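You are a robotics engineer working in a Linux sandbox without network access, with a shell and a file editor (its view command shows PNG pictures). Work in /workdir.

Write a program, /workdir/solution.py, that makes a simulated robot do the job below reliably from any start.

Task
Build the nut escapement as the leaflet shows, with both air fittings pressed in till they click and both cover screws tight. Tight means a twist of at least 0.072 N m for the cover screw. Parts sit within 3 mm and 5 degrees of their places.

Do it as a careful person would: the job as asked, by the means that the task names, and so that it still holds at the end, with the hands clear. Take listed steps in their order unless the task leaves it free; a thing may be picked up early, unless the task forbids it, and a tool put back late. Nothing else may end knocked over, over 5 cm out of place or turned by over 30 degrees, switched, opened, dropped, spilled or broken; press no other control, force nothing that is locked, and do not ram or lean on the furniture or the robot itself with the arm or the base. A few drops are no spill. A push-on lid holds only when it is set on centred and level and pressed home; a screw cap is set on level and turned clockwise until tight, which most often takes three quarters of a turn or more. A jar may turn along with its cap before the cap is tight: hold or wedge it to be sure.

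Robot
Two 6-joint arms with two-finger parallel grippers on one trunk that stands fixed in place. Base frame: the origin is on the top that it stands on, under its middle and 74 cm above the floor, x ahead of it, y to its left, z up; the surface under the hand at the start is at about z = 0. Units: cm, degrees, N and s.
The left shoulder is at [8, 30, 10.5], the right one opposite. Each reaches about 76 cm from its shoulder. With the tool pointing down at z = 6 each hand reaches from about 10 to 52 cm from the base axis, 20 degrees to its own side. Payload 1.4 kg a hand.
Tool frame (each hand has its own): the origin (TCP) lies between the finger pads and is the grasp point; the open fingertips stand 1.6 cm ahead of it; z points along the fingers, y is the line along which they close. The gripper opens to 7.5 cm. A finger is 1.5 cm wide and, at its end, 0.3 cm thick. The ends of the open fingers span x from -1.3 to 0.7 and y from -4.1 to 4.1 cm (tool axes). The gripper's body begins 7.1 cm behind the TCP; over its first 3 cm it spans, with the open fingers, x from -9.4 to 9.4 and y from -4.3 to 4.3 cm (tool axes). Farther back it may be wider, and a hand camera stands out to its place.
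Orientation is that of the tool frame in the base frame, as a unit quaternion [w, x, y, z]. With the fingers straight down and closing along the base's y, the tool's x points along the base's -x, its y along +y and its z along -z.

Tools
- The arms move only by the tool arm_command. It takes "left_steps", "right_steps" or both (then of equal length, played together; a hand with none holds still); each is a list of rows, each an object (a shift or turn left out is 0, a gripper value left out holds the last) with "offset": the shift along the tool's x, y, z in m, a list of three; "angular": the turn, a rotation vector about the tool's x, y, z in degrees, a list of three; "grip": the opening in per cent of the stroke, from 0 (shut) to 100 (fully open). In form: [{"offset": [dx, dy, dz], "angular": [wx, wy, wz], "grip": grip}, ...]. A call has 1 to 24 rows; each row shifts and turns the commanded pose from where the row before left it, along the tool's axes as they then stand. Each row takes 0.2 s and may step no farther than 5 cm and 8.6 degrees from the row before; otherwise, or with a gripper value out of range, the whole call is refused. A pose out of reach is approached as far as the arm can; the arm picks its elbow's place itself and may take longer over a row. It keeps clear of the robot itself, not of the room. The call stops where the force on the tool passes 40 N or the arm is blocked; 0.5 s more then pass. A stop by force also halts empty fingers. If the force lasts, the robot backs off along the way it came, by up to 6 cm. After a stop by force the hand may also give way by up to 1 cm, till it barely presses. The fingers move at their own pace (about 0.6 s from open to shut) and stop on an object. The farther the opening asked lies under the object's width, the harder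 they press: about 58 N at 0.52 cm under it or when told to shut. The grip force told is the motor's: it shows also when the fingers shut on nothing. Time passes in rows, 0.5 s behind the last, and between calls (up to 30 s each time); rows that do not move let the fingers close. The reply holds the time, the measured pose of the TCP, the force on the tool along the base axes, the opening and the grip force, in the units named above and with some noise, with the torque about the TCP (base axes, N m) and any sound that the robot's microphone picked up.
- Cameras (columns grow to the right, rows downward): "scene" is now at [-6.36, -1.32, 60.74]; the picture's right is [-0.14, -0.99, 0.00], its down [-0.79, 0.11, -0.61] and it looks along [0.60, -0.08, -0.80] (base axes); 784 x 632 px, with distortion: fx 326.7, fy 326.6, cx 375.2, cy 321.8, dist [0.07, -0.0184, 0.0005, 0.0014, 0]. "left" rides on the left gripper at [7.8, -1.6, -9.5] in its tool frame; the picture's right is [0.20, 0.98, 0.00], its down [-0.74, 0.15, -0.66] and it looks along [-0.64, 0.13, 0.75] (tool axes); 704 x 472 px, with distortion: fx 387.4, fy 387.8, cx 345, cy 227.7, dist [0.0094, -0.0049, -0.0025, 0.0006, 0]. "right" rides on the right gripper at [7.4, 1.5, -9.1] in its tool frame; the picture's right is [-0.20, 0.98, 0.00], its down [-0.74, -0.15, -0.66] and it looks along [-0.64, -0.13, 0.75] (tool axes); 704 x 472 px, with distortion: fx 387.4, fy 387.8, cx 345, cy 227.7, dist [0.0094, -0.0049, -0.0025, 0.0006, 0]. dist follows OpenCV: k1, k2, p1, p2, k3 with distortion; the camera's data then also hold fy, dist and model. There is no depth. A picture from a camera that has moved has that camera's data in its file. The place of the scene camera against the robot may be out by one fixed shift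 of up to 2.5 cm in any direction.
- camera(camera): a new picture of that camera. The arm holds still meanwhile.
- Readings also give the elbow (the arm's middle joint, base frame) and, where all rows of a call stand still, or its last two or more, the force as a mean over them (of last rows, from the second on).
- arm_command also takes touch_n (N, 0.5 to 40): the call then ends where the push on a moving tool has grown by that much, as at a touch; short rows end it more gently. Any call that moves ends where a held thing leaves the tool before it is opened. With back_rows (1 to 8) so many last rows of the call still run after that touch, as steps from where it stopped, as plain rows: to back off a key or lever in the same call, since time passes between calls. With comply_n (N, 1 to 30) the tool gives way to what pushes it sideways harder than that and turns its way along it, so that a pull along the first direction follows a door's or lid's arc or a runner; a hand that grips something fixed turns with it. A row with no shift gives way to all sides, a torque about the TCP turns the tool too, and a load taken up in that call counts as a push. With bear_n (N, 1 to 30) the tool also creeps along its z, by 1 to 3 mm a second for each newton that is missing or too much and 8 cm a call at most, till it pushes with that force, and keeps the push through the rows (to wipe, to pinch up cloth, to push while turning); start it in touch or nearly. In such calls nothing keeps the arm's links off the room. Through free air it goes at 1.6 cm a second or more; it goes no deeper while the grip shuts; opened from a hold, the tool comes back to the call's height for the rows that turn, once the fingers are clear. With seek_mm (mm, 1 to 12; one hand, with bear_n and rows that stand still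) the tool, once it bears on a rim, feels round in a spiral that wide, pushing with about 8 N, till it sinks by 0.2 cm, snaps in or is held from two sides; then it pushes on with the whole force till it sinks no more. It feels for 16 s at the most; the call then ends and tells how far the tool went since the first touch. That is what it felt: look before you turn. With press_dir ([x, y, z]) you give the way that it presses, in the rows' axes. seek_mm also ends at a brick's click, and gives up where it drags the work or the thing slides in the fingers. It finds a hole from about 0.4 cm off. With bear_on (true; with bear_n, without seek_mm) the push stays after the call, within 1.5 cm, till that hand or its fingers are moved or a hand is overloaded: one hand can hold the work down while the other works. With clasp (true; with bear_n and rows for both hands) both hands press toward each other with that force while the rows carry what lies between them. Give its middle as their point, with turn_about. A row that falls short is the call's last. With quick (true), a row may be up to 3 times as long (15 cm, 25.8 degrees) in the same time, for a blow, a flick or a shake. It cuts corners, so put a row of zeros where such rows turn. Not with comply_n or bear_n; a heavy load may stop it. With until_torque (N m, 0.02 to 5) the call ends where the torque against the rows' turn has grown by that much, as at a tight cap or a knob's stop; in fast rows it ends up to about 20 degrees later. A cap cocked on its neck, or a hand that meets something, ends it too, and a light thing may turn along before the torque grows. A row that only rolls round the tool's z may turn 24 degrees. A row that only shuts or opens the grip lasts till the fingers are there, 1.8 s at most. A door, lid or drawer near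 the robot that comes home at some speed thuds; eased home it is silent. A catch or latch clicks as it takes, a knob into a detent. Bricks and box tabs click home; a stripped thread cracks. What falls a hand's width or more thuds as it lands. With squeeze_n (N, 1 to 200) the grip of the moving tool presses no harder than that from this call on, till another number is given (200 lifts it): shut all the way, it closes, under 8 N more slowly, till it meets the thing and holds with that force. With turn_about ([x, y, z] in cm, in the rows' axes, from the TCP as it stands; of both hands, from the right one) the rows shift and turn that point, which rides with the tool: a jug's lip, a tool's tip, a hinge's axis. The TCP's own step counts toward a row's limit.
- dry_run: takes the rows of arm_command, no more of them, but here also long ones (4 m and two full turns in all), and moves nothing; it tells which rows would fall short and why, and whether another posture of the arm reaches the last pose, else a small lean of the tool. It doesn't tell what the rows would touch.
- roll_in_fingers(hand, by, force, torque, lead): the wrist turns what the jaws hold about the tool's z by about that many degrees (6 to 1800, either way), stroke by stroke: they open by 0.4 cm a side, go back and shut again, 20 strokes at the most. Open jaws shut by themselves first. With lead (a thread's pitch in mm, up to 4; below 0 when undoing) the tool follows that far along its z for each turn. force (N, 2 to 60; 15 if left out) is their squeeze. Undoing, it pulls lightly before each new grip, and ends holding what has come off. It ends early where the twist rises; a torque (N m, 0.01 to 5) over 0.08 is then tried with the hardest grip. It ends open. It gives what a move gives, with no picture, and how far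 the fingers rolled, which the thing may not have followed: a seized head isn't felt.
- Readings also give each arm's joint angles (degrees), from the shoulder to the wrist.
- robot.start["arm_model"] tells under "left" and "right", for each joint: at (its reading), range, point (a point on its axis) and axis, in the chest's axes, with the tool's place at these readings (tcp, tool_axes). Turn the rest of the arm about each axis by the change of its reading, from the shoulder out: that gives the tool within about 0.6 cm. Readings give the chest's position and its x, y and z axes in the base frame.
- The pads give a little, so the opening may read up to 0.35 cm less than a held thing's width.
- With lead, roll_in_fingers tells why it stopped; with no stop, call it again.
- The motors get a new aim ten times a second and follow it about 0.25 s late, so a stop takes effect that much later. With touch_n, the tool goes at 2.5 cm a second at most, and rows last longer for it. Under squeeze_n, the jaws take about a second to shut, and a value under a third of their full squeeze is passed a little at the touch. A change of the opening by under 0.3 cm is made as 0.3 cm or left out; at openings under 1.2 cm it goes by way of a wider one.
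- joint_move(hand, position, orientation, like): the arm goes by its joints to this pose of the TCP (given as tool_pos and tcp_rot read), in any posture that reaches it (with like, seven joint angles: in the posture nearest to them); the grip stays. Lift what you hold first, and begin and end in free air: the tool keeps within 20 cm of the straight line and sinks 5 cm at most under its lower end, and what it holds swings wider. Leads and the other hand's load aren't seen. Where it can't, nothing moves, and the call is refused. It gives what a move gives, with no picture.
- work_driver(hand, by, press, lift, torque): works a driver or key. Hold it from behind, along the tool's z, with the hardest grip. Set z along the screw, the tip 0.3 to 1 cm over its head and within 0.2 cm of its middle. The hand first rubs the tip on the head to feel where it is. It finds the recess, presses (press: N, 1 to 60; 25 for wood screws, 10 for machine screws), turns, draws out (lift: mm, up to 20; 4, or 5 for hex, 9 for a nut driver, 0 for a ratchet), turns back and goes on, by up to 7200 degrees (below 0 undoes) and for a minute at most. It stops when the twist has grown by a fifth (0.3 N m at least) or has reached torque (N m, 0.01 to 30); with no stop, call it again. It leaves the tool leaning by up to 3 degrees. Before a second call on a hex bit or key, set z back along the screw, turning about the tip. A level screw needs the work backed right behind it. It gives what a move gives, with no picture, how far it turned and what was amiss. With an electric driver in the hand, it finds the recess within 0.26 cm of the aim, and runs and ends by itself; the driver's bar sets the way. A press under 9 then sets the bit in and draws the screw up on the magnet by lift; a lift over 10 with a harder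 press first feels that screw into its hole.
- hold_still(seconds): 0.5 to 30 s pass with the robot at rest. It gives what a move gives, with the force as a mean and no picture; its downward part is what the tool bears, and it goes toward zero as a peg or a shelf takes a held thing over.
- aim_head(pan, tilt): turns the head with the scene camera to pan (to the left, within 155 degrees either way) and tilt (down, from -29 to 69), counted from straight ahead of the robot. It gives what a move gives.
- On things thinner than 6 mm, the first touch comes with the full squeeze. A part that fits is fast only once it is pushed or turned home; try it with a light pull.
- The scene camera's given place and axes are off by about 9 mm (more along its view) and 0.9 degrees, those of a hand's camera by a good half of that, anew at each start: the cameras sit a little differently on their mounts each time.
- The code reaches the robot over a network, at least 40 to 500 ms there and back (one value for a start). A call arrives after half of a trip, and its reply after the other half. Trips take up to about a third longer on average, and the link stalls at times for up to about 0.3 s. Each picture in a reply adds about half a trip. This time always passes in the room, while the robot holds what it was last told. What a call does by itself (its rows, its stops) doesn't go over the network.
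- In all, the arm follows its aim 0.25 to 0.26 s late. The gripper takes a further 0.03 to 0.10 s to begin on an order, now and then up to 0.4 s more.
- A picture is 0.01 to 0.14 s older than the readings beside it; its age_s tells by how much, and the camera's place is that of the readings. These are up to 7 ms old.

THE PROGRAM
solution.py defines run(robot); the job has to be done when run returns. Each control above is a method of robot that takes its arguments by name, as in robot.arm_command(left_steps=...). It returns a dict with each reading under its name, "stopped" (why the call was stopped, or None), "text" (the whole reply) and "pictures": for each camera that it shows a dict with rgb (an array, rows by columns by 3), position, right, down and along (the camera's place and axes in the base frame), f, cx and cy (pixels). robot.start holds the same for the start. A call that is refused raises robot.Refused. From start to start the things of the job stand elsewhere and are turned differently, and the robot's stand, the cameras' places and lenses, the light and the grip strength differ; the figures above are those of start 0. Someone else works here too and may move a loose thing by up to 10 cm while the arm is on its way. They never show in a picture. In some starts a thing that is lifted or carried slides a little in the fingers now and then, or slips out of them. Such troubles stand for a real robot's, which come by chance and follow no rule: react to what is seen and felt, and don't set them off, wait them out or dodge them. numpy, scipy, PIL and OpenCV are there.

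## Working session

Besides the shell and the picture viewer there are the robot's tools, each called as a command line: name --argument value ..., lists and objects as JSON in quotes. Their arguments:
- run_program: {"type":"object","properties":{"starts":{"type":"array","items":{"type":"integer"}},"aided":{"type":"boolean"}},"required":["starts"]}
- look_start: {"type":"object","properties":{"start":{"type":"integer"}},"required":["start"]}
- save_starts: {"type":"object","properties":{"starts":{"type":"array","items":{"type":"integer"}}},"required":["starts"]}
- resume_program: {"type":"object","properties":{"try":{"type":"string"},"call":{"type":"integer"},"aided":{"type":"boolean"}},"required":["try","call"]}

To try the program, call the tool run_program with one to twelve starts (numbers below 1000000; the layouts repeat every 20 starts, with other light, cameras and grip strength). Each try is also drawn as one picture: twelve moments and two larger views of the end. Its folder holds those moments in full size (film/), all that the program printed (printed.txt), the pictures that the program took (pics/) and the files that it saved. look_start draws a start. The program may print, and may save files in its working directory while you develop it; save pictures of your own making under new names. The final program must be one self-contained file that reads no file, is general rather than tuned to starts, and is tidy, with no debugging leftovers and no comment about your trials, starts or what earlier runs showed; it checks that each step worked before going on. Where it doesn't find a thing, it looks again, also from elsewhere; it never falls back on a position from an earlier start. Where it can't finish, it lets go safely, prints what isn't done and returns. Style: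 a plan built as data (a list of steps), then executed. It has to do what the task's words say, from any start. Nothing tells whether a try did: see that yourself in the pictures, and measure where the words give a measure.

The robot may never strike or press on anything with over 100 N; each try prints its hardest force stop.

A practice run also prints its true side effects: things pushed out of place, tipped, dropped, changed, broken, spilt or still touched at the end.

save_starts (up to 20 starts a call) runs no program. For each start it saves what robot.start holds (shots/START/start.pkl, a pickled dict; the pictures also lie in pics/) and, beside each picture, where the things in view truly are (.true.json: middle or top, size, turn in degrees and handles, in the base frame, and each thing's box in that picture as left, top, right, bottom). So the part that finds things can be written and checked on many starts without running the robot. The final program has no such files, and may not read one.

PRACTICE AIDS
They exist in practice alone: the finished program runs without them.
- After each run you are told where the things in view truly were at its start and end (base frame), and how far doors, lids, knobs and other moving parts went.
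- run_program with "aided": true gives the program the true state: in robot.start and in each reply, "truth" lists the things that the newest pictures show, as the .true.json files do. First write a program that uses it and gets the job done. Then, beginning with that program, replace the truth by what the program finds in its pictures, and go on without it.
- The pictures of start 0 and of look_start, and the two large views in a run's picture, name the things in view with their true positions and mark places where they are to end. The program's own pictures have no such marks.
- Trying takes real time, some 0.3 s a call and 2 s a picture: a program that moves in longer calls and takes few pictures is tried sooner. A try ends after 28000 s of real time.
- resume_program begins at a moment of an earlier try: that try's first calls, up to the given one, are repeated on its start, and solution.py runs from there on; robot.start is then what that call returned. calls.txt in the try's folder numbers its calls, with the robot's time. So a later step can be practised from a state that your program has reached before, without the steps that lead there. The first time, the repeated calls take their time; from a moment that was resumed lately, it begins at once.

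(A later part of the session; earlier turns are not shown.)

```bash
cd /workdir/dev; cat h_run.py g_work.py
```

```text
from g_work import *


# ---------------------------------------------------------------------------
# The plan
# ---------------------------------------------------------------------------

class Step:
    """'seat' is the thing's place on its host (the base, if none is named), and 'entry' how far above that it first
    meets pins or a hole. 'slack' is how exactly it is to be aimed, and 'aside' how far off the seat."""

    def __init__(self, skill, thing, seat=None, entry=0.0, slack=0.0, host=None, aside=(0, 0, 0), lean=0.0, drop=0.0):
        self.skill, self.thing, self.seat, self.entry, self.slack = skill, thing, seat, entry, slack
        self.host, self.aside, self.lean, self.drop = host, np.array(aside, float), lean, drop


PLAN = [Step(Worker.survey, "base"),
        Step(Worker.put_on, "plate", (-2.75, -3.25, 1.8), 2.5, 0.05),
        Step(Worker.put_on, "first rail", (-2.75, -4.9, 2.6), 1.7, 0.05),
        Step(Worker.put_on, "second rail", (-2.75, -1.6, 2.6), 1.7, 0.05),
        Step(Worker.put_on, "guide", (6.8, -2.45, 1.8), 1.4, 0.05),
        Step(Worker.slide_in, "shuttle", (4.5, -2.0, 1.8), 1.8, 0.035, aside=(0.04, 0.3, 0)),
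        Step(Worker.put_on, "cylinder", (4.5, 4.75, 1.8), 1.2, 0.05),
        Step(Worker.press_in, "first fitting", (0, -1.3, 2.0), 0.8, 0.06, host="cylinder", lean=11.0),
        Step(Worker.press_in, "second fitting", (0, 1.3, 2.0), 0.8, 0.06, host="cylinder", lean=11.0),
        Step(Worker.put_on, "cover", (-2.75, -3.25, 3.6), 0.85, 0.05, aside=(-0.06, 0, 0)),
        Step(Worker.screw_in, "first screw", (0, -1.65, -2.25), 3.05, 0.035, host="cover", drop=0.5),
        Step(Worker.screw_in, "second screw", (0, 1.65, -2.25), 3.05, 0.035, host="cover", drop=0.5),
        Step(Worker.put_on, "sensor", (2.6, 0, 0.1), 1.7, 0.035, host="cover")]
ATTEMPTS = 6


def carry_out(worker, step):
    worker.begin()
    for attempt in range(ATTEMPTS):
        try:
            if attempt:
                worker.recover(step)
            step.skill(worker, step)
            return True
        except Setback as setback:
            print(f"Setback: {setback}.")
    return False


def run(robot):
    worker = Worker(robot)
    left = list(itertools.dropwhile(lambda step: carry_out(worker, step), PLAN))
    worker.finish()
    print("Not done: " + ", ".join(step.thing for step in left) + "." if left else "The escapement is built.")
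from f_plan import *


# ---------------------------------------------------------------------------
# Looking, picking up and putting down
# ---------------------------------------------------------------------------

class Held:
    """A thing in the fingers; 'pose' is told in the tool frame."""

    FIRM = spread_of(0.08, 0.03, 0.06, 0.5, 1.5, 0.5)
    SLID = spread_of(0.25, 0.08, 0.35, 0.8, 10.0, 0.8)
    SLIDES = [shift(x, 0, z) @ turn(Y, angle) for angle in range(-15, 16, 5)
              for x, z in ((0, 0), (0.3, 0), (-0.3, 0), (0, 0.3), (0, 0.6), (0, -0.3))]

    def __init__(self, thing, grip, held_pose):
        self.thing, self.grip, self.pose, self.settled, self.origin = thing, grip, held_pose, held_pose, thing.pose

    def grasp(self, arm):
        """The hold as the planner is to judge it: the fingertips may come to rest a little before the thing does."""
        return Grasp(arm, self.grip, self.grip.settling @ inverse(self.pose) @ shift(z=-0.2))

    def measure(self, shot):
        view, back = View(shot.picture, self.thing.shape, shot.screens[:1]), inverse(shot.arm.camera)
        from_pads = shift(*-PAD) @ self.settled
        rolling = spread_of(0, 0, 0, 0, 0, 8.0 * (self.thing.period <= 60))
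        expected, spread = back @ self.settled, carried(self.SLID, from_pads) + rolling

        def merit(each):
            return (each.support - 0.006 * surprise(twist_of(inverse(expected) @ each.seen), spread)) * (each.count / match.count) ** 0.1

        match = best_fit([view], expected, carried(self.FIRM, from_pads) + rolling)
        if match.support < 0.9 and match.count:
            slid = max([fit([view], back @ shift(*PAD) @ slide @ from_pads, expected, spread, 2.5) for slide in self.SLIDES]
                       + [best_fit([view], expected, 3 * spread, 10)], key=merit)
            lead = 0.035 if self.thing.period < 60 else 0.04 + 5 / match.count
            if merit(slid) > max(match.support + lead, 0.6):
                match, self.settled = slid, shot.arm.camera @ slid.seen
        self.pose = shot.arm.camera @ match.seen
        shot.screens[1] = (self.thing.shape, match.seen)
        return view, match


class Worker:
    def __init__(self, robot):
        self.robot, self.world = robot, World(robot)
        self.planner, self.arms, self.trying = Planner(self.world), self.world.arms, []

    def begin(self):
        self.planner.failed, self.planner.reluctance, self.trying = [], 0.0, []
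        for arm in self.arms:
            arm.heard = ""

    def heard(self, sound):
        return any(sound in arm.heard for arm in self.arms)

    def holder(self):
        return next((arm for arm in self.arms if arm.held), None)

    def look(self, arm=None):
        name = arm.side if arm else "scene"
        picture = self.robot.camera(camera=name)["pictures"][name]
        if arm:
            arm.read_picture(picture)
        return Shot(picture, self.world.mats[name], self.world.errors, self.arms, arm)

    def insist(self, arm, done):
        if arm.held and arm.opening < arm.held.grip.width - 0.55:
            raise Setback(f"the {arm.held.thing.name} slipped out of the fingers")
        if not done:
            raise Setback(f"the {arm.side} arm was stopped")

    def rise(self, arm, opening=None):
        """Lifts the hand straight up till it is over all things."""
        room, here = Room(self.world, arm), arm.true_pose()
        height = room.height - apply(here, room.outline())[:, 2].min()
        if height > 0.5:
            self.insist(arm, arm.glide(raised(here, min(height, 3.0)), 1.0))
            if height > 3.5:
                self.insist(arm, arm.travel([room.hover(arm.true_pose())], opening))

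    def go(self, arm, links, opening=None):
        """Takes the hand over all things to a hovering pose, with the other arm out of the way."""
        for each in sorted(self.arms, key=lambda each: each is arm):
            goal = links if each is arm else PARKED * (each.outward, 1, 1, 1, 1, 1)
            if np.abs(each.links() - goal).max() > 3.0:
                self.rise(each)
                way = Room(self.world, each).way(each.links(), goal)
                self.insist(each, each.travel(way, opening if each is arm else None))

    def descend(self, arm, goal, opening=None):
        """Takes the hovering hand over a pose in free air, and then down to it."""
        offset = (arm.true_pose() - goal)[:3, 3]
        if norm(offset[:2]) > 2.5 and offset[2] > 1.5:
            self.insist(arm, arm.glide(raised(goal, offset[2] - 1.0)))
        self.insist(arm, arm.glide(goal, opening=opening))
        if arm.is_far_from(goal):
            arm.jump(arm.joints)
            self.insist(arm, arm.glide(goal))
        if arm.is_far_from(goal):
            raise Setback(f"the {arm.side} arm doesn't get where it should")

    def park(self):
        self.go(self.arms[0], PARKED)

    def look_at(self, point, distance, arms=None, roll=0.0, slant=0.0):
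        """A picture of that point by the arm that has the best view of it, or None."""
        options = [(*Room(self.world, arm).viewpoint(point, distance, roll, slant), arm) for arm in arms or self.arms]
        links, _, arm = min(options, key=lambda option: option[1] + norm(point - option[2].shoulder) / 25)
        if links is None:
            return None
        self.go(arm, links, STROKE)
        if arm.opening < STROKE - 0.2:
            arm.grip(STROKE)
        return self.look(arm)

    # -- Getting to know the robot and the table ------------------------------

    def calibrate_camera(self, arm):
        """Finds where the hand's camera truly sits from how it sees the fingers."""
        views, expected = [], inverse(arm.camera)
        poses = [(0, 5, 95, 60, 0, 0), PARKED, (30, 0, 100, 55, 0, 40), PARKED]
        for links, opening in zip(poses, (STROKE, 2.5, 5.0, 1.5)):
            self.insist(arm, arm.travel([np.multiply(links, (arm.outward, 1, 1, 1, 1, 1))], opening))
            views.append(View(self.look(arm).picture, fingers_shape(round(arm.opening, 2))))
            if links is PARKED:
                match = best_fit(views, expected, carried(spread_of(0.35, 0.35, 0.9, 0.6, 0.6, 0.6), expected), 12)
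                if match.support > 0.75:
                    break
        if match.support < 0.55:
            raise Setback(f"the {arm.side} camera doesn't show the fingers")
        arm.camera = inverse(match.seen)

    def scene_shots(self):
        """Pictures of the table with the arms out of the way: as the head stands, then turned aside."""
        self.park()
        for pan in (None, 30.0, -30.0):
            if pan is not None:
                self.robot.aim_head(pan=pan, tilt=55.0)
            shot = self.look()
            self.world.map_table(shot)
            yield shot

    def find_base(self):
        world = self.world
        world.base.pose = None
        for shot in self.scene_shots():
            sighting = world.search(shot, world.base, world.on_table, [UPRIGHT])
            if sighting and sighting.score > 0.8:
                world.anchor_base(sighting)
                world.find(shot, [world.leaflet])
                for arm, (roll, slant) in itertools.product(self.arms, ((-70, 0), (0, 60), (70, 0))):
                    near = self.look_at(world.base.middle, 23.0, [arm], roll, slant)
                    if near:
                        world.locate_base(near)
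                world.leaflet.pose = None
                return shot
        raise Setback("the base is nowhere to be seen")

    def survey(self, step):
        for arm in self.arms:
            self.calibrate_camera(arm)
        self.world.find(self.find_base(), self.world.missing())
        self.sweep([thing for thing in self.world.missing() if thing is not self.world.leaflet], 4)

    def sweep(self, wanted, most):
        """Takes the hands' cameras to the least known parts of the table till the wanted things have turned up."""
        for point in self.world.blank_spots()[:most]:
            if all(thing.pose is not None for thing in wanted):
                break
            shot = self.look_at(point, 28.0)
            if shot:
                self.world.review(shot, wanted[0] if len(wanted) == 1 else None)

    def look_for(self, thing, spot, roll):
        shot = self.look_at(spot, 23.0, roll=roll, slant=20.0 * bool(roll))
        if shot:
            self.world.review(shot, thing)

    def find(self, thing):
        """Makes sure that the thing's place is known."""
        world = self.world
        for roll in VIEW_ROLLS:
            if thing.pose is None and thing.last_spot is not None:
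                self.look_for(thing, thing.last_spot, roll)
        if thing.pose is None:
            for other in world.known(world.base):
                other.pose = other.pose if other.confirmed or other.fitted else None
            for shot in self.scene_shots():
                world.find(shot, world.missing(), thing)
                if thing.pose is not None:
                    break
        self.sweep([thing], 12)
        if thing.pose is None:
            raise Setback(f"the {thing.name} is nowhere to be seen")

    # -- Picking up -----------------------------------------------------------

    def take(self, thing, seats, rise):
        """Looks at the thing from close by and picks it up. Returns the spot for it on the table, if it needs one."""
        for roll in 2 * VIEW_ROLLS:
            self.find(thing)
            self.look_for(thing, thing.middle, roll)
            self.find(thing)
            grasp, spot = self.approach(thing, seats, rise)
            if grasp and self.close_on(thing, grasp):
                return spot
        raise Setback(f"the {thing.name} can't be grasped where it lies")

    def approach(self, thing, seats, rise):
        """Takes a hand over the best grasp in which the robot doesn't meet itself. Returns that and any spot on the table."""
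        for _ in range(8):
            grasp, spot, final = self.planner.next_move(thing, seats, rise)
            if grasp is None:
                break
            arm, goal = grasp.arm, thing.guess() @ grasp.tool
            self.trying = [(arm, arm.links_for(goal))]
            self.go(arm, Room(self.world, arm).hover(goal), STROKE)
            if not arm.meets_robot(goal):
                return grasp, None if final else spot
            self.planner.barred += self.trying
        return None, None

    def close_on(self, thing, grasp):
        """Shuts the fingers on the thing, unless a last look shows that it has moved."""
        arm, world = grasp.arm, self.world
        goal = thing.guess() @ grasp.tool
        opening = min(grasp.grip.width + PICK_GAP, STROKE)
        if Room(world, arm).ease(goal, opening)[0] < 1.0:
            opening = grasp.grip.width + RELEASE_GAP
        above = thing.top + 0.8 - apply(goal, TIP_CORNERS)[:, 2].min()
        self.descend(arm, raised(goal, above), min(opening + 1.5, STROKE))
        world.check(self.look(arm), thing)
        if thing.pose is None or norm(thing.pose[:3, 3] - (goal @ inverse(grasp.tool))[:3, 3]) > 1.0:
            return False
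        placed = thing.nearest_turn(thing.pose, goal @ inverse(grasp.tool))
        goal = placed @ grasp.tool
        self.insist(arm, arm.glide(raised(goal, above - 0.4), opening=opening))
        arm.trim(raised(goal, above - 0.4), PAD, np.array([0.1, 0.1, 0.3, 1.5, 1.5, 1.5]), 3)
        self.insist(arm, arm.glide(raised(goal, 0.05), 0.6))
        arm.trim(goal, PAD, np.array([0.08, 0.08, 0.06, 1.2, 1.2, 1.2]), 4)
        before = inverse(arm.true_pose()) @ placed
        arm.grip(0.0)
        arm.grip(0.0)
        if not -0.5 < arm.opening - grasp.grip.width < 0.25:
            raise Setback(f"the fingers missed the {thing.name}")
        point, axis = apply(before, grasp.grip.point), before[:3, :3] @ grasp.grip.axis
        squared = shift(point[0], 0, point[2]) @ pose(matrix=swing(axis, np.sign(axis[1]) * Y)) @ shift(*-point) @ before
        arm.held = Held(thing, grasp.grip, squared @ grasp.grip.settling)
        thing.forget()
        thing.lifted = True
        arm.change_load()
        return True

    # -- Putting down ---------------------------------------------------------

    def carry(self, arm, placed):
        """Brings the held thing to that pose, which is in free air."""
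        goal = placed @ inverse(arm.held.pose)
        self.rise(arm)
        self.go(arm, Room(self.world, arm).hover(goal))
        self.descend(arm, goal)

    def let_go(self, arm, backing=0.0):
        """Opens the fingers, draws them back along their length by so much and lifts the hand."""
< truncated lines 316-336 >
....height_over(arm, placed) < 0.3:
                break
        if self.height_over(arm, placed) > 0.7:
            raise Setback(f"the {held.thing.name} doesn't come down on the table")
        self.let_go(arm, 1.5)
        held.thing.pose, held.thing.confirmed = spot, False
        self.planner.reluctance += 4.0

    def fetch(self, step):
        """Picks the thing up, by way of the table if need be, in a grasp that can take it to its seat."""
        thing, arm = self.world.things[step.thing], self.holder()
        if arm:
            spot = self.planner.better_hold(arm, *self.goal(step))
            if spot is None:
                return arm
            self.set_down(arm, spot)
        for _ in range(4):
            spot = self.take(thing, *self.goal(step))
            if spot is None:
                return self.holder()
            self.set_down(self.holder(), spot)
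        raise Setback(f"no grasp takes the {thing.name} to its seat")

    def goal(self, step):
        """The poses in which the thing is let go, and how far above them it has to be held first."""
        return raised(self.seats(step), step.drop), step.entry - step.drop + 0.8

    def seats(self, step):
        """The poses in which the thing is in its place."""
        world, period = self.world, self.world.things[step.thing].period
        host = world.base.pose @ world.things[step.host].on_base if step.host else world.base.pose
        return np.array([host @ flat(*step.seat, yaw) for yaw in range(0, 360, period if period > 60 else 10)])

    def choose_seat(self, arm, step, seats):
        held, seats_let_go = arm.held, raised(seats, step.drop)
        cost, index = self.planner.seat_cost(Room(self.world, arm), held.thing, held.grasp(arm), seats_let_go, self.goal(step)[1])
        if cost == math.inf:
            raise Setback(f"the {step.thing} can't be seated as it is held")
        return seats[index]

    def sight_seat(self, arm, step, seat):
        """Measures the held thing and its seat in one picture; the seat is turned as it suits the hand."""
        shot, held, tool = self.look(arm), arm.held, seat @ inverse(arm.held.pose)
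        settled = held.settled
        held.measure(shot)
        if not self.world.locate_base(shot):
            raise Setback("the base isn't where it was")
        if step.host:
            self.world.locate_fitted(shot, self.world.things[step.host])
        seat = held.thing.nearest_turn(self.seats(step)[0], tool @ held.pose)
        return seat if held.settled is settled else self.choose_seat(arm, step, seat[None])

    def height_over(self, arm, seat):
        return (arm.true_pose() @ arm.held.pose)[2, 3] - seat[2, 3]

    def enter(self, arm, step):
        """Starts the held thing onto its pins or into its hole. Returns its seat."""
        held, seat = arm.held, self.choose_seat(arm, step, self.seats(step))
        tool = raised(seat, step.drop) @ inverse(held.pose)
        self.trying = [(arm, arm.links_for(tool))]
        across = unit(tool[:3, 1] * (1, 1, 0))
        along = np.cross(across, Z) * (1 if tool[:3, 2] @ np.cross(across, Z) > 0 else -1)
        leaning = rotation(np.cross(Z, along) * step.lean)

        def placed(height, aside, tipped=leaning):
            return pose(seat[:3, 3] + aside + (step.entry + height) * Z, tipped @ seat[:3, :3])

        self.carry(arm, placed(1.0, 0.0))
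        tolerance = np.array([step.slack, step.slack, 0.12, 0.8, 0.8, math.degrees(step.slack / held.thing.shape.radius) + 0.1])
        for attempt, offset in enumerate(PECKS):
            aside = 2 * step.slack * np.array(offset) @ (along, across) + self.world.base.pose[:3, :3] @ step.aside
            for look in range(3 if attempt % 4 == 0 else 1):
                if attempt % 4 == 0:
                    seat = self.sight_seat(arm, step, seat)
                meeting = arm.links_for(placed(0.01 * step.lean - 0.05, aside - 0.015 * step.lean * along) @ inverse(held.pose))
                point = held.pose[:3, 3]
                sinking = -np.eye(6)[1] / joint_effects(arm.shoulder, meeting, apply(tool_pose(arm.shoulder, meeting), point))[2, 1]
                ready = arm.true_pose(meeting - 0.35 * sinking)
                far = norm(arm.miss(ready, point)[:3])
                if far > 0.4:
                    self.insist(arm, arm.glide(raised(ready, 0.08), 0.5))
                arm.trim(ready, point, tolerance, 6)
                self.insist(arm, True)
                if look and far < 0.2:
                    break
            if norm(arm.miss(ready, point)[:3]) > 0.5:
                raise Setback(f"the {step.thing} doesn't get over its place")
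            start = arm.links()
            self.insist(arm, arm.follow([start + sinking * drop for drop in np.linspace(0.15, 0.9, 5)], rest=2)[0])
            if step.lean:
                self.insist(arm, arm.glide(placed(-0.5, aside + 0.25 * along) @ inverse(held.pose), 0.1, free=False))
                self.insist(arm, arm.glide(placed(-0.9, aside, np.eye(3)) @ inverse(held.pose), 0.5, free=False))
            if self.height_over(arm, seat) < step.entry - (0.45 if step.lean else 0.3):
                return seat
            if attempt % 4 == 1:
                self.feel_rim(arm, step, seat)
            self.insist(arm, arm.follow([arm.links() - 0.5 * sinking] * bool(step.lean) + [start], rest=2)[0])
        raise Setback(f"the {step.thing} doesn't go in")

    def feel_rim(self, arm, step, seat):
        """A picture hardly tells how far off a thin thing is, but the height at which it rests on its hole's rim does."""
        held, excess = arm.held, self.height_over(arm, seat) - step.entry + 0.1
        if held.thing.period <= 60 and not step.lean and 0.17 < abs(excess) < 0.7:
            ray = (held.pose - arm.camera)[:3, 3]
            held.pose = held.settled = shift(*ray * excess / -(arm.true_pose()[2, :3] @ ray)) @ held.pose

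    def lower(self, arm, step, seat):
        """Takes the held thing down to where it is let go, bit by bit, and rocks it where it binds."""
        goal, pushes = raised(seat, step.drop) @ inverse(arm.held.pose), [0.25, 0.25, 0.5, 0.5, 0.9, 1.4]
        for _ in range(16):
            target = max(self.height_over(arm, seat) - step.drop - 0.8, -0.12)
            self.insist(arm, arm.glide(raised(goal, target), 0.35, free=False))
            height = self.height_over(arm, seat) - step.drop
            if height < 0.15 or not pushes:
                break
            if height > target + 0.27:
                middle = arm.links_near(raised(goal, height - pushes.pop(0)))
                rocking = [middle + (0, 0, 0, 1.2 * math.cos(angle), 1.2 * math.sin(angle), 0) for angle in np.arange(12) * np.pi / 3]
                self.insist(arm, arm.follow(rocking + [middle])[0])
        if height + step.drop > max(step.entry - 0.7, 0.5):
            self.feel_rim(arm, step, seat)
            raise Setback(f"the {step.thing} doesn't go down")

    def confirm(self, arm, step):
        """Lets go and looks whether the thing sits in its place."""
        thing = arm.held.thing
        self.let_go(arm)
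        arm.grip(STROKE)
        shot = self.look(arm)
        self.world.locate_base(shot)
        if not self.world.sits(shot, thing, self.seats(step)):
            raise Setback(f"the {step.thing} doesn't sit in its place")

    def seated(self, step):
        """Looks whether a thing that was lost or let go near its seat has ended in it."""
        thing, seats = self.world.things[step.thing], self.seats(step)
        shot = thing.spot is not None and norm((thing.spot - seats[0, :3, 3])[:2]) < 5 and self.look_at(seats[0, :3, 3], 18.0)
        return bool(shot) and self.world.locate_base(shot) and self.world.sits(shot, thing, seats)

    # -- The steps --------------------------------------------------------------

    def put_on(self, step):
        if self.world.things[step.thing].fitted:
            return
        arm = self.fetch(step)
        self.lower(arm, step, self.enter(arm, step))
        self.confirm(arm, step)

    def slide_in(self, step):
        """Lowers the thing along the side of its channel, well off the stop, and then slides it up against that."""
        if self.world.things[step.thing].fitted:
            return
        arm = self.fetch(step)
        seat = self.enter(arm, step)
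        axes = self.world.base.pose[:3, :3]
        self.lower(arm, step, shift(*axes @ (0.2, 0.4, 0)) @ seat)
        self.insist(arm, arm.glide(shift(*axes @ (0.05, -0.4, 0.03)) @ seat @ inverse(arm.held.pose), 0.15, free=False))
        self.confirm(arm, step)

    def press_in(self, step):
        """Stands a fitting in its hole, grips it anew from above and presses till it clicks."""
        thing, spent = self.world.things[step.thing], []
        if not thing.fitted and not self.heard("snap"):
            arm = self.fetch(step)
            self.enter(arm, step)
            self.confirm(arm, step)
        while not self.heard("snap"):
            grasp = len(spent) < 3 and self.planner.from_above(thing, round_grips(1.9, 1.15), spent)
            if not grasp:
                raise Setback(f"the {thing.name} doesn't click")
            arm, goal = grasp.arm, thing.pose @ grasp.tool
            self.trying = [(arm, arm.links_for(goal))]
            self.go(arm, Room(self.world, arm).hover(goal))
            if not self.close_on(thing, grasp):
                raise Setback(f"the {thing.name} has moved")
            spent.append(arm.true_pose()[:3, 1])
            self.press(arm)
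            self.confirm(arm, step)
        if not thing.fitted:
            self.world.fix(thing, self.seats(step)[0])

    def press(self, arm):
        """Presses the held thing straight down, harder and harder, till it clicks."""
        start = arm.links()
        give = arm.give(start, arm.held.pose[:3, 3])
        for low, high in itertools.pairwise((0, 8, 14, 18, 22, 26, 31)):
            self.insist(arm, arm.follow([start + force * give for force in np.linspace(low, high, 4)[1:]], rest=2)[0])
            if self.heard("snap"):
                break
        self.insist(arm, arm.follow([start + force * give for force in np.linspace(high, 2.0, 5)[1:]])[0])

    def screw_in(self, step):
        """Stands a screw in its hole and turns it with the fingertips till it is down and they feel it tight."""
        world, thing = self.world, self.world.things[step.thing]
        if not thing.fitted:
            arm = self.fetch(step)
            self.lower(arm, step, self.enter(arm, step))
            self.confirm(arm, step)
        arm, yaws = self.planner.stroke(thing, self.seats(step)[0, :3, 3] + (SHANK - THREAD) * Z)
        if arm is None:
            raise Setback(f"there is no room to turn the {thing.name}")

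        def circle(height):
            return circling(self.seats(step)[0, :3, 3] + (SHANK - THREAD + height) * Z, yaws)

        self.go(arm, Room(world, arm).hover(circle(0.0)[0]), STROKE)
        self.insist(arm, arm.glide(circle(3.0)[0]))
        world.check(self.look(arm), thing)
        idle = self.twist(arm, circle(3.0))
        world.check(self.look(arm), thing)
        self.insist(arm, arm.follow(arm.links_for(circle(3.0))[::-1], TURNING_GAP)[0])
        depth, twists, sure = 0.12, [], False
        for stroke in range(MOST_STROKES):
            left = thing.pose[2, 3] - self.seats(step)[0, 2, 3] + THREAD
            if not sure or left < 0.05 or stroke % 4 == 0:
                self.insist(arm, arm.glide(circle(left + 0.5)[0], 0.7))
                world.locate_base(self.look(arm))
            arm.trim(circle(left + 0.35)[0], PAD, np.array([0.12, 0.12, 0.15, 1.5, 1.5, 5.0]), 3)
            self.insist(arm, arm.glide(circle(left - depth)[0], 0.25, free=False))
            arm.grip(0.0)
            twist = self.twist(arm, circle(max(left - depth, -0.08))) - idle if arm.opening > 0.55 else 0.0
            sure = arm.opening > 0.55
            log("stroke", stroke, "left %.2f depth %.2f twist %.3f idle %.3f" % (left, depth, twist, idle), sure, arm.opening, DBG["screw"](arm, thing))
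            if sure:
                thing.sink(world.base, min(left, PITCH * (yaws[0] - yaws[-1]) / 360))
            if sure and left < 0.01:
                twists.append(twist)
            depth = min(depth + 0.07 * (not sure or left < 0.01 and twist < FIRM_TWIST), 0.3)
            arm.grip(TURNING_GAP)
            if sum(each > FIRM_TWIST for each in twists) >= 2 or sum(each > TIGHT + 0.01 for each in twists) >= 4:
                break
            back = arm.links_for(circle(left + 0.35))
            self.insist(arm, arm.follow(back[int(np.abs(back - arm.links())[:, 5].argmin())::-1])[0])
        self.rise(arm)
        arm.grip(STROKE)
        shot = self.look(arm)
        world.locate_base(shot)
        tight = max(twists, default=0.0) > TIGHT + 0.015 or sum(sorted(twists)[-3:]) / 3 > TIGHT + 0.008
        if not tight or not world.shows(shot, thing, raised(self.seats(step)[0], -THREAD))[0]:
            raise Setback(f"the {thing.name} isn't tight")

    def twist(self, arm, tools):
        """Turns the hand through these poses and tells the mean torque against that, in N m."""
        torques = []
        for part in np.array_split(arm.links_for(tools[1:]), 3):
            if not arm.follow(part)[0]:
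                return 0.0
            torques.append(arm.reply[arm.side + "_moment"][2])
        return float(np.mean(torques))

    def withdraw(self):
        """Takes note of what the fingers have lost, and gets the hands clear of the work."""
        for arm in self.arms:
            if arm.held and arm.opening < arm.held.grip.width - 0.55:
                arm.held.thing.last_spot = arm.true_pose()[:3, 3] * (1, 1, 0)
                arm.held = None
            arm.change_load()
            if not arm.held:
                arm.grip(min(arm.opening + 0.8, STROKE))
            self.rise(arm)

    def recover(self, step):
        """Makes ready for another attempt, which is to go about it another way if there is one."""
        self.planner.failed += self.trying
        self.trying, arm = [], self.holder()
        if arm and self.heard("snap"):
            self.let_go(arm)
        self.withdraw()
        if step.seat and not self.holder() and not self.world.things[step.thing].fitted:
            self.seated(step)

    def finish(self):
        """Puts back what is still held and parks the arms."""
        try:
            if self.holder():
                self.withdraw()
            if self.holder():
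                self.set_down(self.holder(), self.holder().held.origin)
            self.park()
        except Setback as setback:
            print(f"The hands aren't clear: {setback}.")


VIEW_ROLLS = (0, 70, -70)
SHANK, THREAD, PITCH = 3.5, 0.45, 0.08
TIGHT, FIRM_TWIST, MOST_STROKES = 0.072, 0.105, 26
PECKS = [(0, 0), (0, 0), (1, 0), (-1, 0), (0, 0), (0, 1), (0, -1), (2, 0), (-2, 0), (1, 1), (-1, -1), (1, -1), (-1, 1)]
```

```bash
cd /workdir/dev; (timeout 570 python3 fake.py 0.01 5 11 2 7 13 2>&1 | cut -c1-200 | tail -n 40) > /workdir/tmp/f1.txt & (timeout 570 python3 t52.py 2>&1 | cut -c1-200 | tail -n 30) > /workdir/tmp/f2.txt; wait; cat /workdir/tmp/f1.txt /workdir/tmp/f2.txt
```

```text
Setback: the second rail slipped out of the fingers.
Setback: the cover slipped out of the fingers.
The escapement is built.
5 t 1112 calls 567 cpu 23
The escapement is built.
11 t 1111 calls 546 cpu 20
The escapement is built.
2 t 1130 calls 563 cpu 24
Setback: the plate slipped out of the fingers.
Setback: the first fitting slipped out of the fingers.
The escapement is built.
7 t 1146 calls 578 cpu 29
Setback: the first fitting slipped out of the fingers.
Setback: the second screw slipped out of the fingers.
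The escapement is built.
13 t 1293 calls 619 cpu 28
Traceback (most recent call last):
  File "/workdir/dev/t52.py", line 4, in <module>
    rng=np.random.default_rng(int(sys.argv[1]));res={}
                                  ~~~~~~~~^^^
IndexError: list index out of range
```

```bash
cd /workdir/dev; cat f_plan.py; sed -n 262,290p g_work.py
```

```text
from e_world import *


# ---------------------------------------------------------------------------
# Room for the hand: ways through the air, viewpoints and grasps
# ---------------------------------------------------------------------------

FINGERTIP = 1.47
PAD = np.array([0.12, 0.0, FINGERTIP - 0.55])
TIP_CORNERS = np.array([(0.72, 0.0, FINGERTIP), (-0.46, 0.0, FINGERTIP)])
TIP_ROOM = 0.1
PICK_GAP, RELEASE_GAP, TURNING_GAP = 1.0, 0.6, 1.8
PARKED = np.array([52.0, -20.0, 118.0, 60.0, 0.0, 0.0])
SHOULDER = Shape().rod((0, 0, 0), (0, 0, 17), 4.6, "dark").box(span(4.8), span(11.3), (0, 0.8), "dark")
MAST = Shape().rod((-4, 0, 0), (-4, 0, 4), 6.0, "dark").rod((-4, 0, 0), (-5, 0, 60), 3.0, "dark")
WALL = Shape().box((-20, 90), (1, 20), (0, 60), "grey", weight=0)


@functools.lru_cache(maxsize=None)
def hand_points(opening):
    """Points of the hand, and the room that each of them needs."""
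    points = np.vstack([np.vstack([block.corners, block.skin(0.25 - 0.11 * block.corners[:, 2].mean())[0]])
                        for block in hand_shape(opening).blocks])
    return points, 0.08 + 0.065 * (FINGERTIP - points[:, 2])


def elbow_room(world, arm, links):
    """Whether the wrist keeps off the wall and the other arm, which is parked."""
    motor, other = wrist_motor(arm.shoulder, links), next(each for each in world.arms if each is not arm)
    return (np.linalg.norm(motor - other.shoulder[:2], axis=-1) > 18.0) & (motor[..., 1] < world.sides[1] - 7.0)


class Room:
    """What stands in the way of one arm."""

    def __init__(self, world, arm):
        self.world, self.arm = world, arm
        self.tall = [(MAST, np.eye(4)), (WALL, shift(y=world.sides[1]))] + [(SHOULDER, shift(*other.shoulder[:2])) for other in world.arms]
        self.things = world.known()
        self.tall += [(thing.shape, thing.pose) for thing in self.things if thing is world.leaflet]
        self.height = 1.3 + max([5.1] + [thing.top for thing in self.things if thing is not world.leaflet])
        self.height += 0.15 * arm.held.thing.shape.radius if arm.held else 0.0

    def ease(self, tool, opening, moved=None, moved_to=None):
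        """How many times the room it needs the hand has, at the fingertips and farther up."""
        local, needs = hand_points(round(opening, 1))
        points = apply(tool, local)
        gaps = points[:, 2].copy()
        for shape, placed in self.tall + [(thing.shape, moved_to if thing is moved else thing.pose) for thing in self.things]:
            near = np.linalg.norm(points - apply(placed, shape.middle), axis=1) < shape.radius + 3
            if near.any():
                gaps[near] = np.minimum(gaps[near], shape.gap(apply(inverse(placed), points[near])))
        return (gaps / needs).min(), (gaps / needs)[needs > 0.4].min()

    def outline(self):
        """The corners of the hand and of what it holds."""
        corners = hand_shape(round(self.arm.opening, 1)).corners
        held = self.arm.held
        return np.vstack([corners, apply(held.pose, held.thing.shape.corners)]) if held else corners

    def airy(self, tool, points):
        return all(shape.gap(apply(inverse(where) @ tool, points)).min() > 3.5 for shape, where in self.tall)

    def hover(self, tool):
        """Link angles that hold the tool over all things, as like that pose as the arm and the room allow."""
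        corners, points = self.outline(), np.vstack([self.outline(), hand_points(STROKE)[0][::5]])
        outward = unit((tool[:3, 3] - self.arm.shoulder) * (1, 1, 0))
        for back in (0, 2, -2, 4, -4, 7, -7, 10, 15, 20):
            tools = np.array([pose(tool[:3, 3] - back * outward, rotation(np.cross(outward, Z) * lean) @ tool[:3, :3])
                              for lean in range(0, 60, 3)])
            tools[:, 2, 3] += np.maximum(self.height - (tools[:, 2, :3] @ corners.T).min(axis=1) - tools[:, 2, 3], 0)
            links = self.arm.links_for(tools)
            links[:, 5] = np.clip(links[:, 5], JOINT_LOW[5] + 2, JOINT_HIGH[5] - 2)
            for index in np.flatnonzero((joint_margin(links) > 1.5) & elbow_room(self.world, self.arm, links))[:1]:
                if self.airy(tools[index], points):
                    return links[index]
        return PARKED * (self.arm.outward, 1, 1, 1, 1, 1)

    def way(self, start, goal):
        """Link angles on a way over all things from one hovering pose to another."""
        count = 1 + int(np.abs(goal - start)[:5].max() / 10)
        return [self.hover(self.arm.true_pose(links)) for links in np.linspace(start, goal, count + 1)[1:-1]] + [goal]

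    def viewpoint(self, point, distance, roll=0.0, slant=0.0):
        """Link angles from which the camera has the point in view beside the fingers, and how poor that view is."""
        arm, options = self.arm, []
        azimuth = math.degrees(math.atan2(*(point - arm.shoulder)[1::-1]))
        for lean, spin, farther in itertools.product((-20, -10, 0, 10, 20, 30), (0, 35, -35, 70, -70), (0.8, 1, 1.25, 1.6, 2)):
            facing = turn(Z, azimuth) @ turn(Y, 180 - lean) @ turn(Z, wrap(roll + spin))
            sight = (facing @ arm.camera)[:3, :3] @ unit((0, -0.17, 1))
            tool = shift(*(point - farther * distance * sight - (facing @ arm.camera)[:3, 3])) @ facing
            links = arm.links_for(tool)
            if joint_margin(links) > 2 and links[2] < 135 and apply(tool, self.outline())[:, 2].min() > self.height:
                options.append((abs(angle_between(sight, -Z) - slant) / 30 + abs(spin) / 70 + 3 * abs(math.log(farther)), len(options), tool))
        for cost, _, tool in sorted(options):
            if self.airy(tool, hand_points(STROKE)[0]) and elbow_room(self.world, arm, arm.links_for(tool)):
                return arm.links_for(tool), cost
        return None, math.inf


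class Grip:
    """Where the pads meet a thing, the direction in which they close, the width between them and how the thing
    moves as they do, all in its own frame."""

    def __init__(self, point, axis, width, cost=0.0, settling=UPRIGHT, floor=0.0):
        self.point, self.axis, self.width = np.array(point, float), np.array(axis, float), width
        self.cost, self.settling, self.floor = cost, settling, floor


def round_grips(height, width, cost=0.0):
    return [Grip((0, 0, height), rotation(Z * angle) @ X, width, cost) for angle in range(0, 180, 15)]


def strip_grips(height, width):
    return [Grip((x, 0, height), Y, width, 0.25 * x * x) for x in (0, 2, -2, 4, -4)]


ONTO_EDGE = shift(z=2.4) @ turn(X, 2) @ shift(z=-2.4) @ turn(Z, 30)
GRIPS = {"plate": strip_grips(0.4, 4.8),
         "rail": strip_grips(0.5, 1.5) + [Grip((x, 0, 0.485), Z, 0.97, 2.0) for x in span(2.0)],
         "cover": strip_grips(0.4, 4.8) + [Grip((2.6, 0, 1.3), axis, 1.88, 4.0, floor=0.77) for axis in (X, Y)],
         "guide": [Grip((0, y, 1.1), X, 2.0, abs(y)) for y in (0, 2, -2)] + [Grip((0, 0, 1.1), Y, 6.0, 1.0)],
         "shuttle": [Grip((0, 0.36, 2.5), X, 2.4), Grip((0, 0.36, 2.75), X, 2.4, 1.0), Grip((0, -2.75, 2.5), X, 2.4, 3.0),
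                     Grip((0, 2.3, 0.5), X, 2.4, 3.0), Grip((0, -1.1, 1.9), Y, 4.4, 1.5)],
         "cylinder": [Grip((0, y, 1.7), X, 3.0, 1.5 * abs(y + 0.2)) for y in (-0.2, 1.2, -1.4)]
         + [Grip((x, 0, 1.6), Y, 4.4, 3.0) for x in span(1.4)],
         "sensor": round_grips(4.0, 1.36) + round_grips(2.8, 1.2, 2.5),
         "screw": round_grips(3.65, 0.88),
         "fitting": [Grip((0, 0, height), X, 1.28, 3 * abs(height - 1.6), ONTO_EDGE) for height in (1.6, 1.3, 1.9, 2.1)]
         + [Grip((aside, 0, 1.35), Z, 2.7, 1.0 + abs(aside)) for aside in (0, 0.35, -0.35)]}
TIPS, LEANS = (0, 10, -10, 20, -20, 30, -30, 37, -37, 43, -43, 50, -50), (0, 12, -12, 24, -24)


class Grasp:
    """One arm's hold on a thing: 'tool' is the pose of the tool in the thing's frame, and 'holding' the same once the
    thing has settled in the fingers. It is 'square' if the pads lie flat."""

    def __init__(self, arm, grip, tool, cost=0.0, square=True):
        self.arm, self.grip, self.tool, self.cost, self.square = arm, grip, tool, cost, square
        self.holding = inverse(grip.settling) @ tool


def grasps_of(thing, arms, placed, grips=None):
    """The grasps on a thing that lies so: its grips, each with the tool tipped and leaning by various angles."""
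    up = placed[2, :3] if tilt_of(placed) > 45 else Z
    floor = (thing.shape.corners @ up).min()
    for grip, way, tip, lean in itertools.product(grips or GRIPS[thing.name.split()[-1]], (1, -1), TIPS, LEANS):
        if abs(grip.axis @ up) > 0.52 or lean and (abs(grip.axis @ up) > 0.2 or grip.width * abs(lean) > 60):
            continue
        down = unit(grip.axis * (grip.axis @ up) - up)
        axes = np.array([np.cross(way * grip.axis, down), way * grip.axis, down]).T @ rotation(X * lean) @ rotation(Y * tip)
        tool = pose(grip.point - axes @ PAD, axes)
        for normal, level in ((up, floor), (Z, grip.floor)):
            lowest = (apply(tool, TIP_CORNERS) @ normal).min() - (grip.width + PICK_GAP) / 2 * abs(axes[:, 1] @ normal)
            tool[:3, 3] += normal * max(level + TIP_ROOM - lowest, 0.0) * (normal is up or tilt_of(placed) < 45)
        slid = max(apply(inverse(tool), grip.point)[2] - FINGERTIP + 0.1, 0.0)
        if slid < 0.25:
            for arm in arms:
                yield Grasp(arm, grip, tool, grip.cost + (tip / 28) ** 2 + abs(lean) / 3 + 10 * slid, lean == 0)


def clears_table(grasp, placed):
    points, needs = hand_points(round(min(grasp.grip.width + PICK_GAP, STROKE), 1))
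    return (apply(placed @ grasp.tool, points)[:, 2] > 0.9 * needs).all()


def toppling(shape, placed):
    """A stance just over the table from which a thing that now lies on its side falls upright."""
    up = placed[2, :3]
    angle = math.degrees(math.atan2((shape.corners @ unit(up * (1, 1, 0))).max(), shape.middle[2])) - 15.0
    return raised(lying(shape, turn(unit(np.cross(up, Z)), angle)), 0.5)


def circling(point, yaws):
    """Tool poses that point straight down, with the middle of the fingertips at that point."""
    return np.array([flat(*point, yaw) @ turn(Y, 180) @ shift(-PAD[0], 0, -FINGERTIP) for yaw in yaws])


class Planner:
    """Chooses grasps and spots. 'failed' lists the arms and link angles at which something went wrong, and 'barred'
    those at which the robot would meet itself. 'reluctance' grows each time that the thing in hand is put down."""

    def __init__(self, world):
        self.world, self.failed, self.barred, self.reluctance = world, [], [], 0.0

    def rooms(self):
        return {arm: Room(self.world, arm) for arm in self.world.arms}

    def strain(self, arm, tools, rise=2.5):
        """What the joint limits and earlier failures cost at these tool poses and when lifting from them."""
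        links = arm.links_for(tools)
        margin = np.minimum(joint_margin(links), joint_margin(arm.links_for(raised(tools, rise))) + 2.0)
        costs = 8.0 / np.maximum(margin, 1.0) + 10.0 * np.maximum(3.5 - margin, 0) + np.maximum(links[..., 2] - 128, 0) / 8
        costs = costs + sum(4.0 * (np.abs(links - other).max(axis=-1) < 14) for each, other in self.failed if each is arm)
        for other in (other for each, other in self.barred if each is arm):
            margin = margin * (np.abs(links - other).max(axis=-1) > 5)
        return np.where((margin > 1.0) & (tools[..., 2, 2] < -0.5) & elbow_room(self.world, arm, links), costs, math.inf)

    def within_reach(self, thing, placed, grips=None):
        """The grasps on a thing placed so and their costs, the cheapest first."""
        options = []
        for arm in self.world.arms:
            grasps = list(grasps_of(thing, [arm], placed, grips))
            costs = self.strain(arm, placed @ np.array([grasp.tool for grasp in grasps]).reshape(-1, 4, 4))
            options += [(grasp.cost + cost, grasp) for cost, grasp in zip(costs, grasps) if cost < math.inf]
        return sorted(options, key=lambda option: option[0])

    def crowding(self, room, thing, grasp, placed, gap, settled=False):
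        tool = placed @ (grasp.holding if settled else grasp.tool)
        tips, body = room.ease(tool, min(grasp.grip.width + gap, STROKE), thing, placed)
        return 2.0 / body + 30.0 * max(1.0 - tips, 0.0) if tips > 0.6 else math.inf

    def pick_crowding(self, room, thing, grasp, placed):
        roomy = self.crowding(room, thing, grasp, placed, PICK_GAP)
        return roomy if roomy < 2.0 else min(roomy, 2.0 + self.crowding(room, thing, grasp, placed, RELEASE_GAP))

    def seat_cost(self, room, thing, grasp, seats, rise):
        """The cost of the best of the seats for that grasp, and its index."""
        tools = seats @ grasp.holding
        sight = (tools @ grasp.arm.camera)[:, 2, 2]
        costs = self.strain(grasp.arm, tools, rise) + 6.0 * np.maximum(sight + 0.6, 0)
        options = [(costs[index] + self.crowding(room, thing, grasp, seats[index], RELEASE_GAP, True), index)
                   for index in np.argsort(costs)[:14] if costs[index] < math.inf]
        return min(options, key=lambda option: option[0], default=(math.inf, 0))

    def next_move(self, thing, seats, rise):
        """A grasp and where it takes the thing: to one of the seats, or else to a spot on the table that leads there."""
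        rooms, placed = self.rooms(), thing.guess()
        starts, best = [], (math.inf, None, None)
        for cost, grasp in self.within_reach(thing, placed):
            if cost > best[0] or len(starts) > 150:
                break
            cost += self.pick_crowding(rooms[grasp.arm], thing, grasp, placed)
            starts += [(cost, grasp)] * bool(cost < math.inf)
            if grasp.square and cost < best[0]:
                more, index = self.seat_cost(rooms[grasp.arm], thing, grasp, seats, rise)
                best = min(best, (cost + more, grasp, seats[index]), key=lambda move: move[0])
        if best[0] > 7.0 + self.reluctance:
            staged = self.staging(thing, placed, sorted(starts, key=lambda start: start[0]), seats, rise)
            if staged[0] + self.reluctance < best[0]:
                return staged[1], staged[2], False
        return best[1], best[2], True

    def better_hold(self, arm, seats, rise):
        """A spot on the table for the held thing, if its hold no longer suits its seats and a new one may."""
        held, grasp = arm.held, arm.held.grasp(arm)
        cost = self.seat_cost(Room(self.world, arm), held.thing, grasp, seats, rise)[0] - self.reluctance
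        if cost < 8.0:
            return None
        staged = self.staging(held.thing, arm.true_pose() @ inverse(grasp.tool), [(0.0, grasp)], seats, rise)
        return staged[2] if staged[0] < cost + 4.0 else held.origin if cost == math.inf else None

    def from_above(self, thing, grips, spent):
        """The grasp on a standing thing that can press hardest on it; it closes another way than the spent ones."""
        rooms, placed, options = self.rooms(), thing.pose, []
        for cost, grasp in self.within_reach(thing, placed, grips):
            if grasp.cost < 0.6:
                arm, links = grasp.arm, grasp.arm.links_for(placed @ grasp.tool)
                levers = joint_effects(arm.shoulder, links, apply(tool_pose(arm.shoulder, links), PAD))[2]
                cost += 3 * norm(levers / STIFFNESS) + sum(4 * (axis @ placed[:3, :3] @ grasp.grip.axis) ** 2 for axis in spent)
                options.append((cost, len(options), grasp))
        return next((grasp for _, _, grasp in sorted(options)
                     if self.crowding(rooms[grasp.arm], thing, grasp, placed, PICK_GAP) < math.inf), None)

    def stroke(self, thing, point):
        """The arm and the tool's yaws for the longest clockwise stroke about a screw whose head is to end at that point."""
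        yaws = np.arange(360, -200, -8)
        tools, options = circling(point + 0.5 * Z, yaws), []
        for arm in self.world.arms:
            room, links = Room(self.world, arm), arm.links_for(tools)
            margins = np.minimum(joint_margin(links), joint_margin(arm.links_for(raised(tools, 2.5))) + 3)
            margins *= elbow_room(self.world, arm, links)
            margins *= [margin > 5 and room.ease(tool, TURNING_GAP)[0] > 1 for margin, tool in zip(margins, tools)]
            options += [(count + margins[first:first + count].min() / 5, arm, yaws[first:first + count])
                        for first in range(45) for count in (25, 19, 13, 7) if margins[first:first + count].min() > 5]
        return max(options, default=(0, None, None), key=lambda option: option[0])[1:]

    def staging(self, thing, placed, starts, seats, rise):
        """The cost, first grasp and spot for taking a thing to its seat by way of the table, as it lies or stood up."""
        rooms, best = self.rooms(), (math.inf, None, None)
        space = cv2.distanceTransform(np.pad(self.world.bare, 1).astype(np.uint8), cv2.DIST_L2, 5)[1:-1:2, 1:-1:2]
        free = (space > thing.shape.radius + 2) & (TABLE[::2, ::2, 0] > 15)
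        spots, space = TABLE[::2, ::2][free], space[free]
        alike = int(np.argmax([stance[2, :3] @ placed[2, :3] for stance in thing.stable]))
        ways = [(thing.stable[index],) * 2 for index in {0, alike}]
        ways += [(toppling(thing.shape, placed), UPRIGHT)] if alike and thing.period > 60 else []
        spot_poses = np.array([[flat(*spot, yaw) for yaw in range(0, 360, 20)] for spot in spots])
        for way in ways if len(spots) else []:
            release, rest = (shift(*(-apply(stance, thing.shape.middle) * (1, 1, 0))) @ stance for stance in way)
            usable = [(cost, grasp) for cost, grasp in starts if (release @ grasp.tool)[2, 2] < -0.6 and clears_table(grasp, release)][:10]
            ends = [(grasp.cost + self.seat_cost(rooms[grasp.arm], thing, grasp, seats, rise)[0], grasp)
                    for grasp in grasps_of(thing, self.world.arms, rest)
                    if usable and grasp.square and grasp.cost < 5 and clears_table(grasp, rest)]
            ends = sorted((end for end in ends if end[0] < math.inf), key=lambda end: end[0])[:8]
            if not ends:
                continue
            stages = [(usable, spot_poses @ release), (ends, spot_poses @ rest)]
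            first, second = tables = [np.array([cost + self.strain(grasp.arm, poses @ grasp.tool) for cost, grasp in options])
                                      for options, poses in stages]
            costs = (5.0 / (space - thing.shape.radius) + np.linalg.norm(spots - placed[:3, 3], axis=1) / 40)[:, None]
            costs = costs + first.min(axis=0) + sum(np.roll(second.min(axis=0), off, axis=1) for off in (-1, 0, 1)) / 3
            for index in zip(*np.unravel_index(np.argsort(costs, axis=None)[:300], costs.shape)):
                if costs[index] + 1.0 < best[0]:
                    chosen = [(options[table[:, index[0], index[1]].argmin()][1], poses[index]) for (options, poses), table in zip(stages, tables)]
                    crowding = sum(self.crowding(rooms[grasp.arm], thing, grasp, where, PICK_GAP) for grasp, where in chosen)
                    best = min(best, (costs[index] + crowding, *chosen[0]), key=lambda move: move[0])
        return best
        self.descend(arm, goal)

    def let_go(self, arm, backing=0.0):
        """Opens the fingers, draws them back along their length by so much and lifts the hand."""
        held = arm.held
        held.thing.pose, held.thing.stance = arm.true_pose() @ held.pose, None
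        arm.held = None
        arm.grip(min(held.grip.width + RELEASE_GAP, STROKE))
        arm.change_load()
        if backing:
            self.insist(arm, arm.glide(arm.true_pose() @ shift(z=-backing), 0.5))
        self.rise(arm)

    def set_down(self, arm, spot):
        held, corners = arm.held, arm.held.thing.shape.corners
        placed = spot @ held.grip.settling
        placed = raised(placed, apply(spot, corners)[:, 2].min() - apply(placed, corners)[:, 2].min())
        self.trying = [(arm, arm.links_for(placed @ inverse(held.pose)))]
        self.carry(arm, raised(placed, 1.5))
        held.measure(self.look(arm))
        goal = placed @ inverse(held.pose)
        self.insist(arm, arm.glide(raised(goal, 0.3), 0.7))
        for depth in (0.2, 0.5):
            self.insist(arm, arm.glide(raised(goal, -depth), 0.3, free=False))
            if self.height_over(arm, placed) < 0.3:
                break
        if self.height_over(arm, placed) > 0.7:
            raise Setback(f"the {held.thing.name} doesn't come down on the table")
        self.let_go(arm, 1.5)
```

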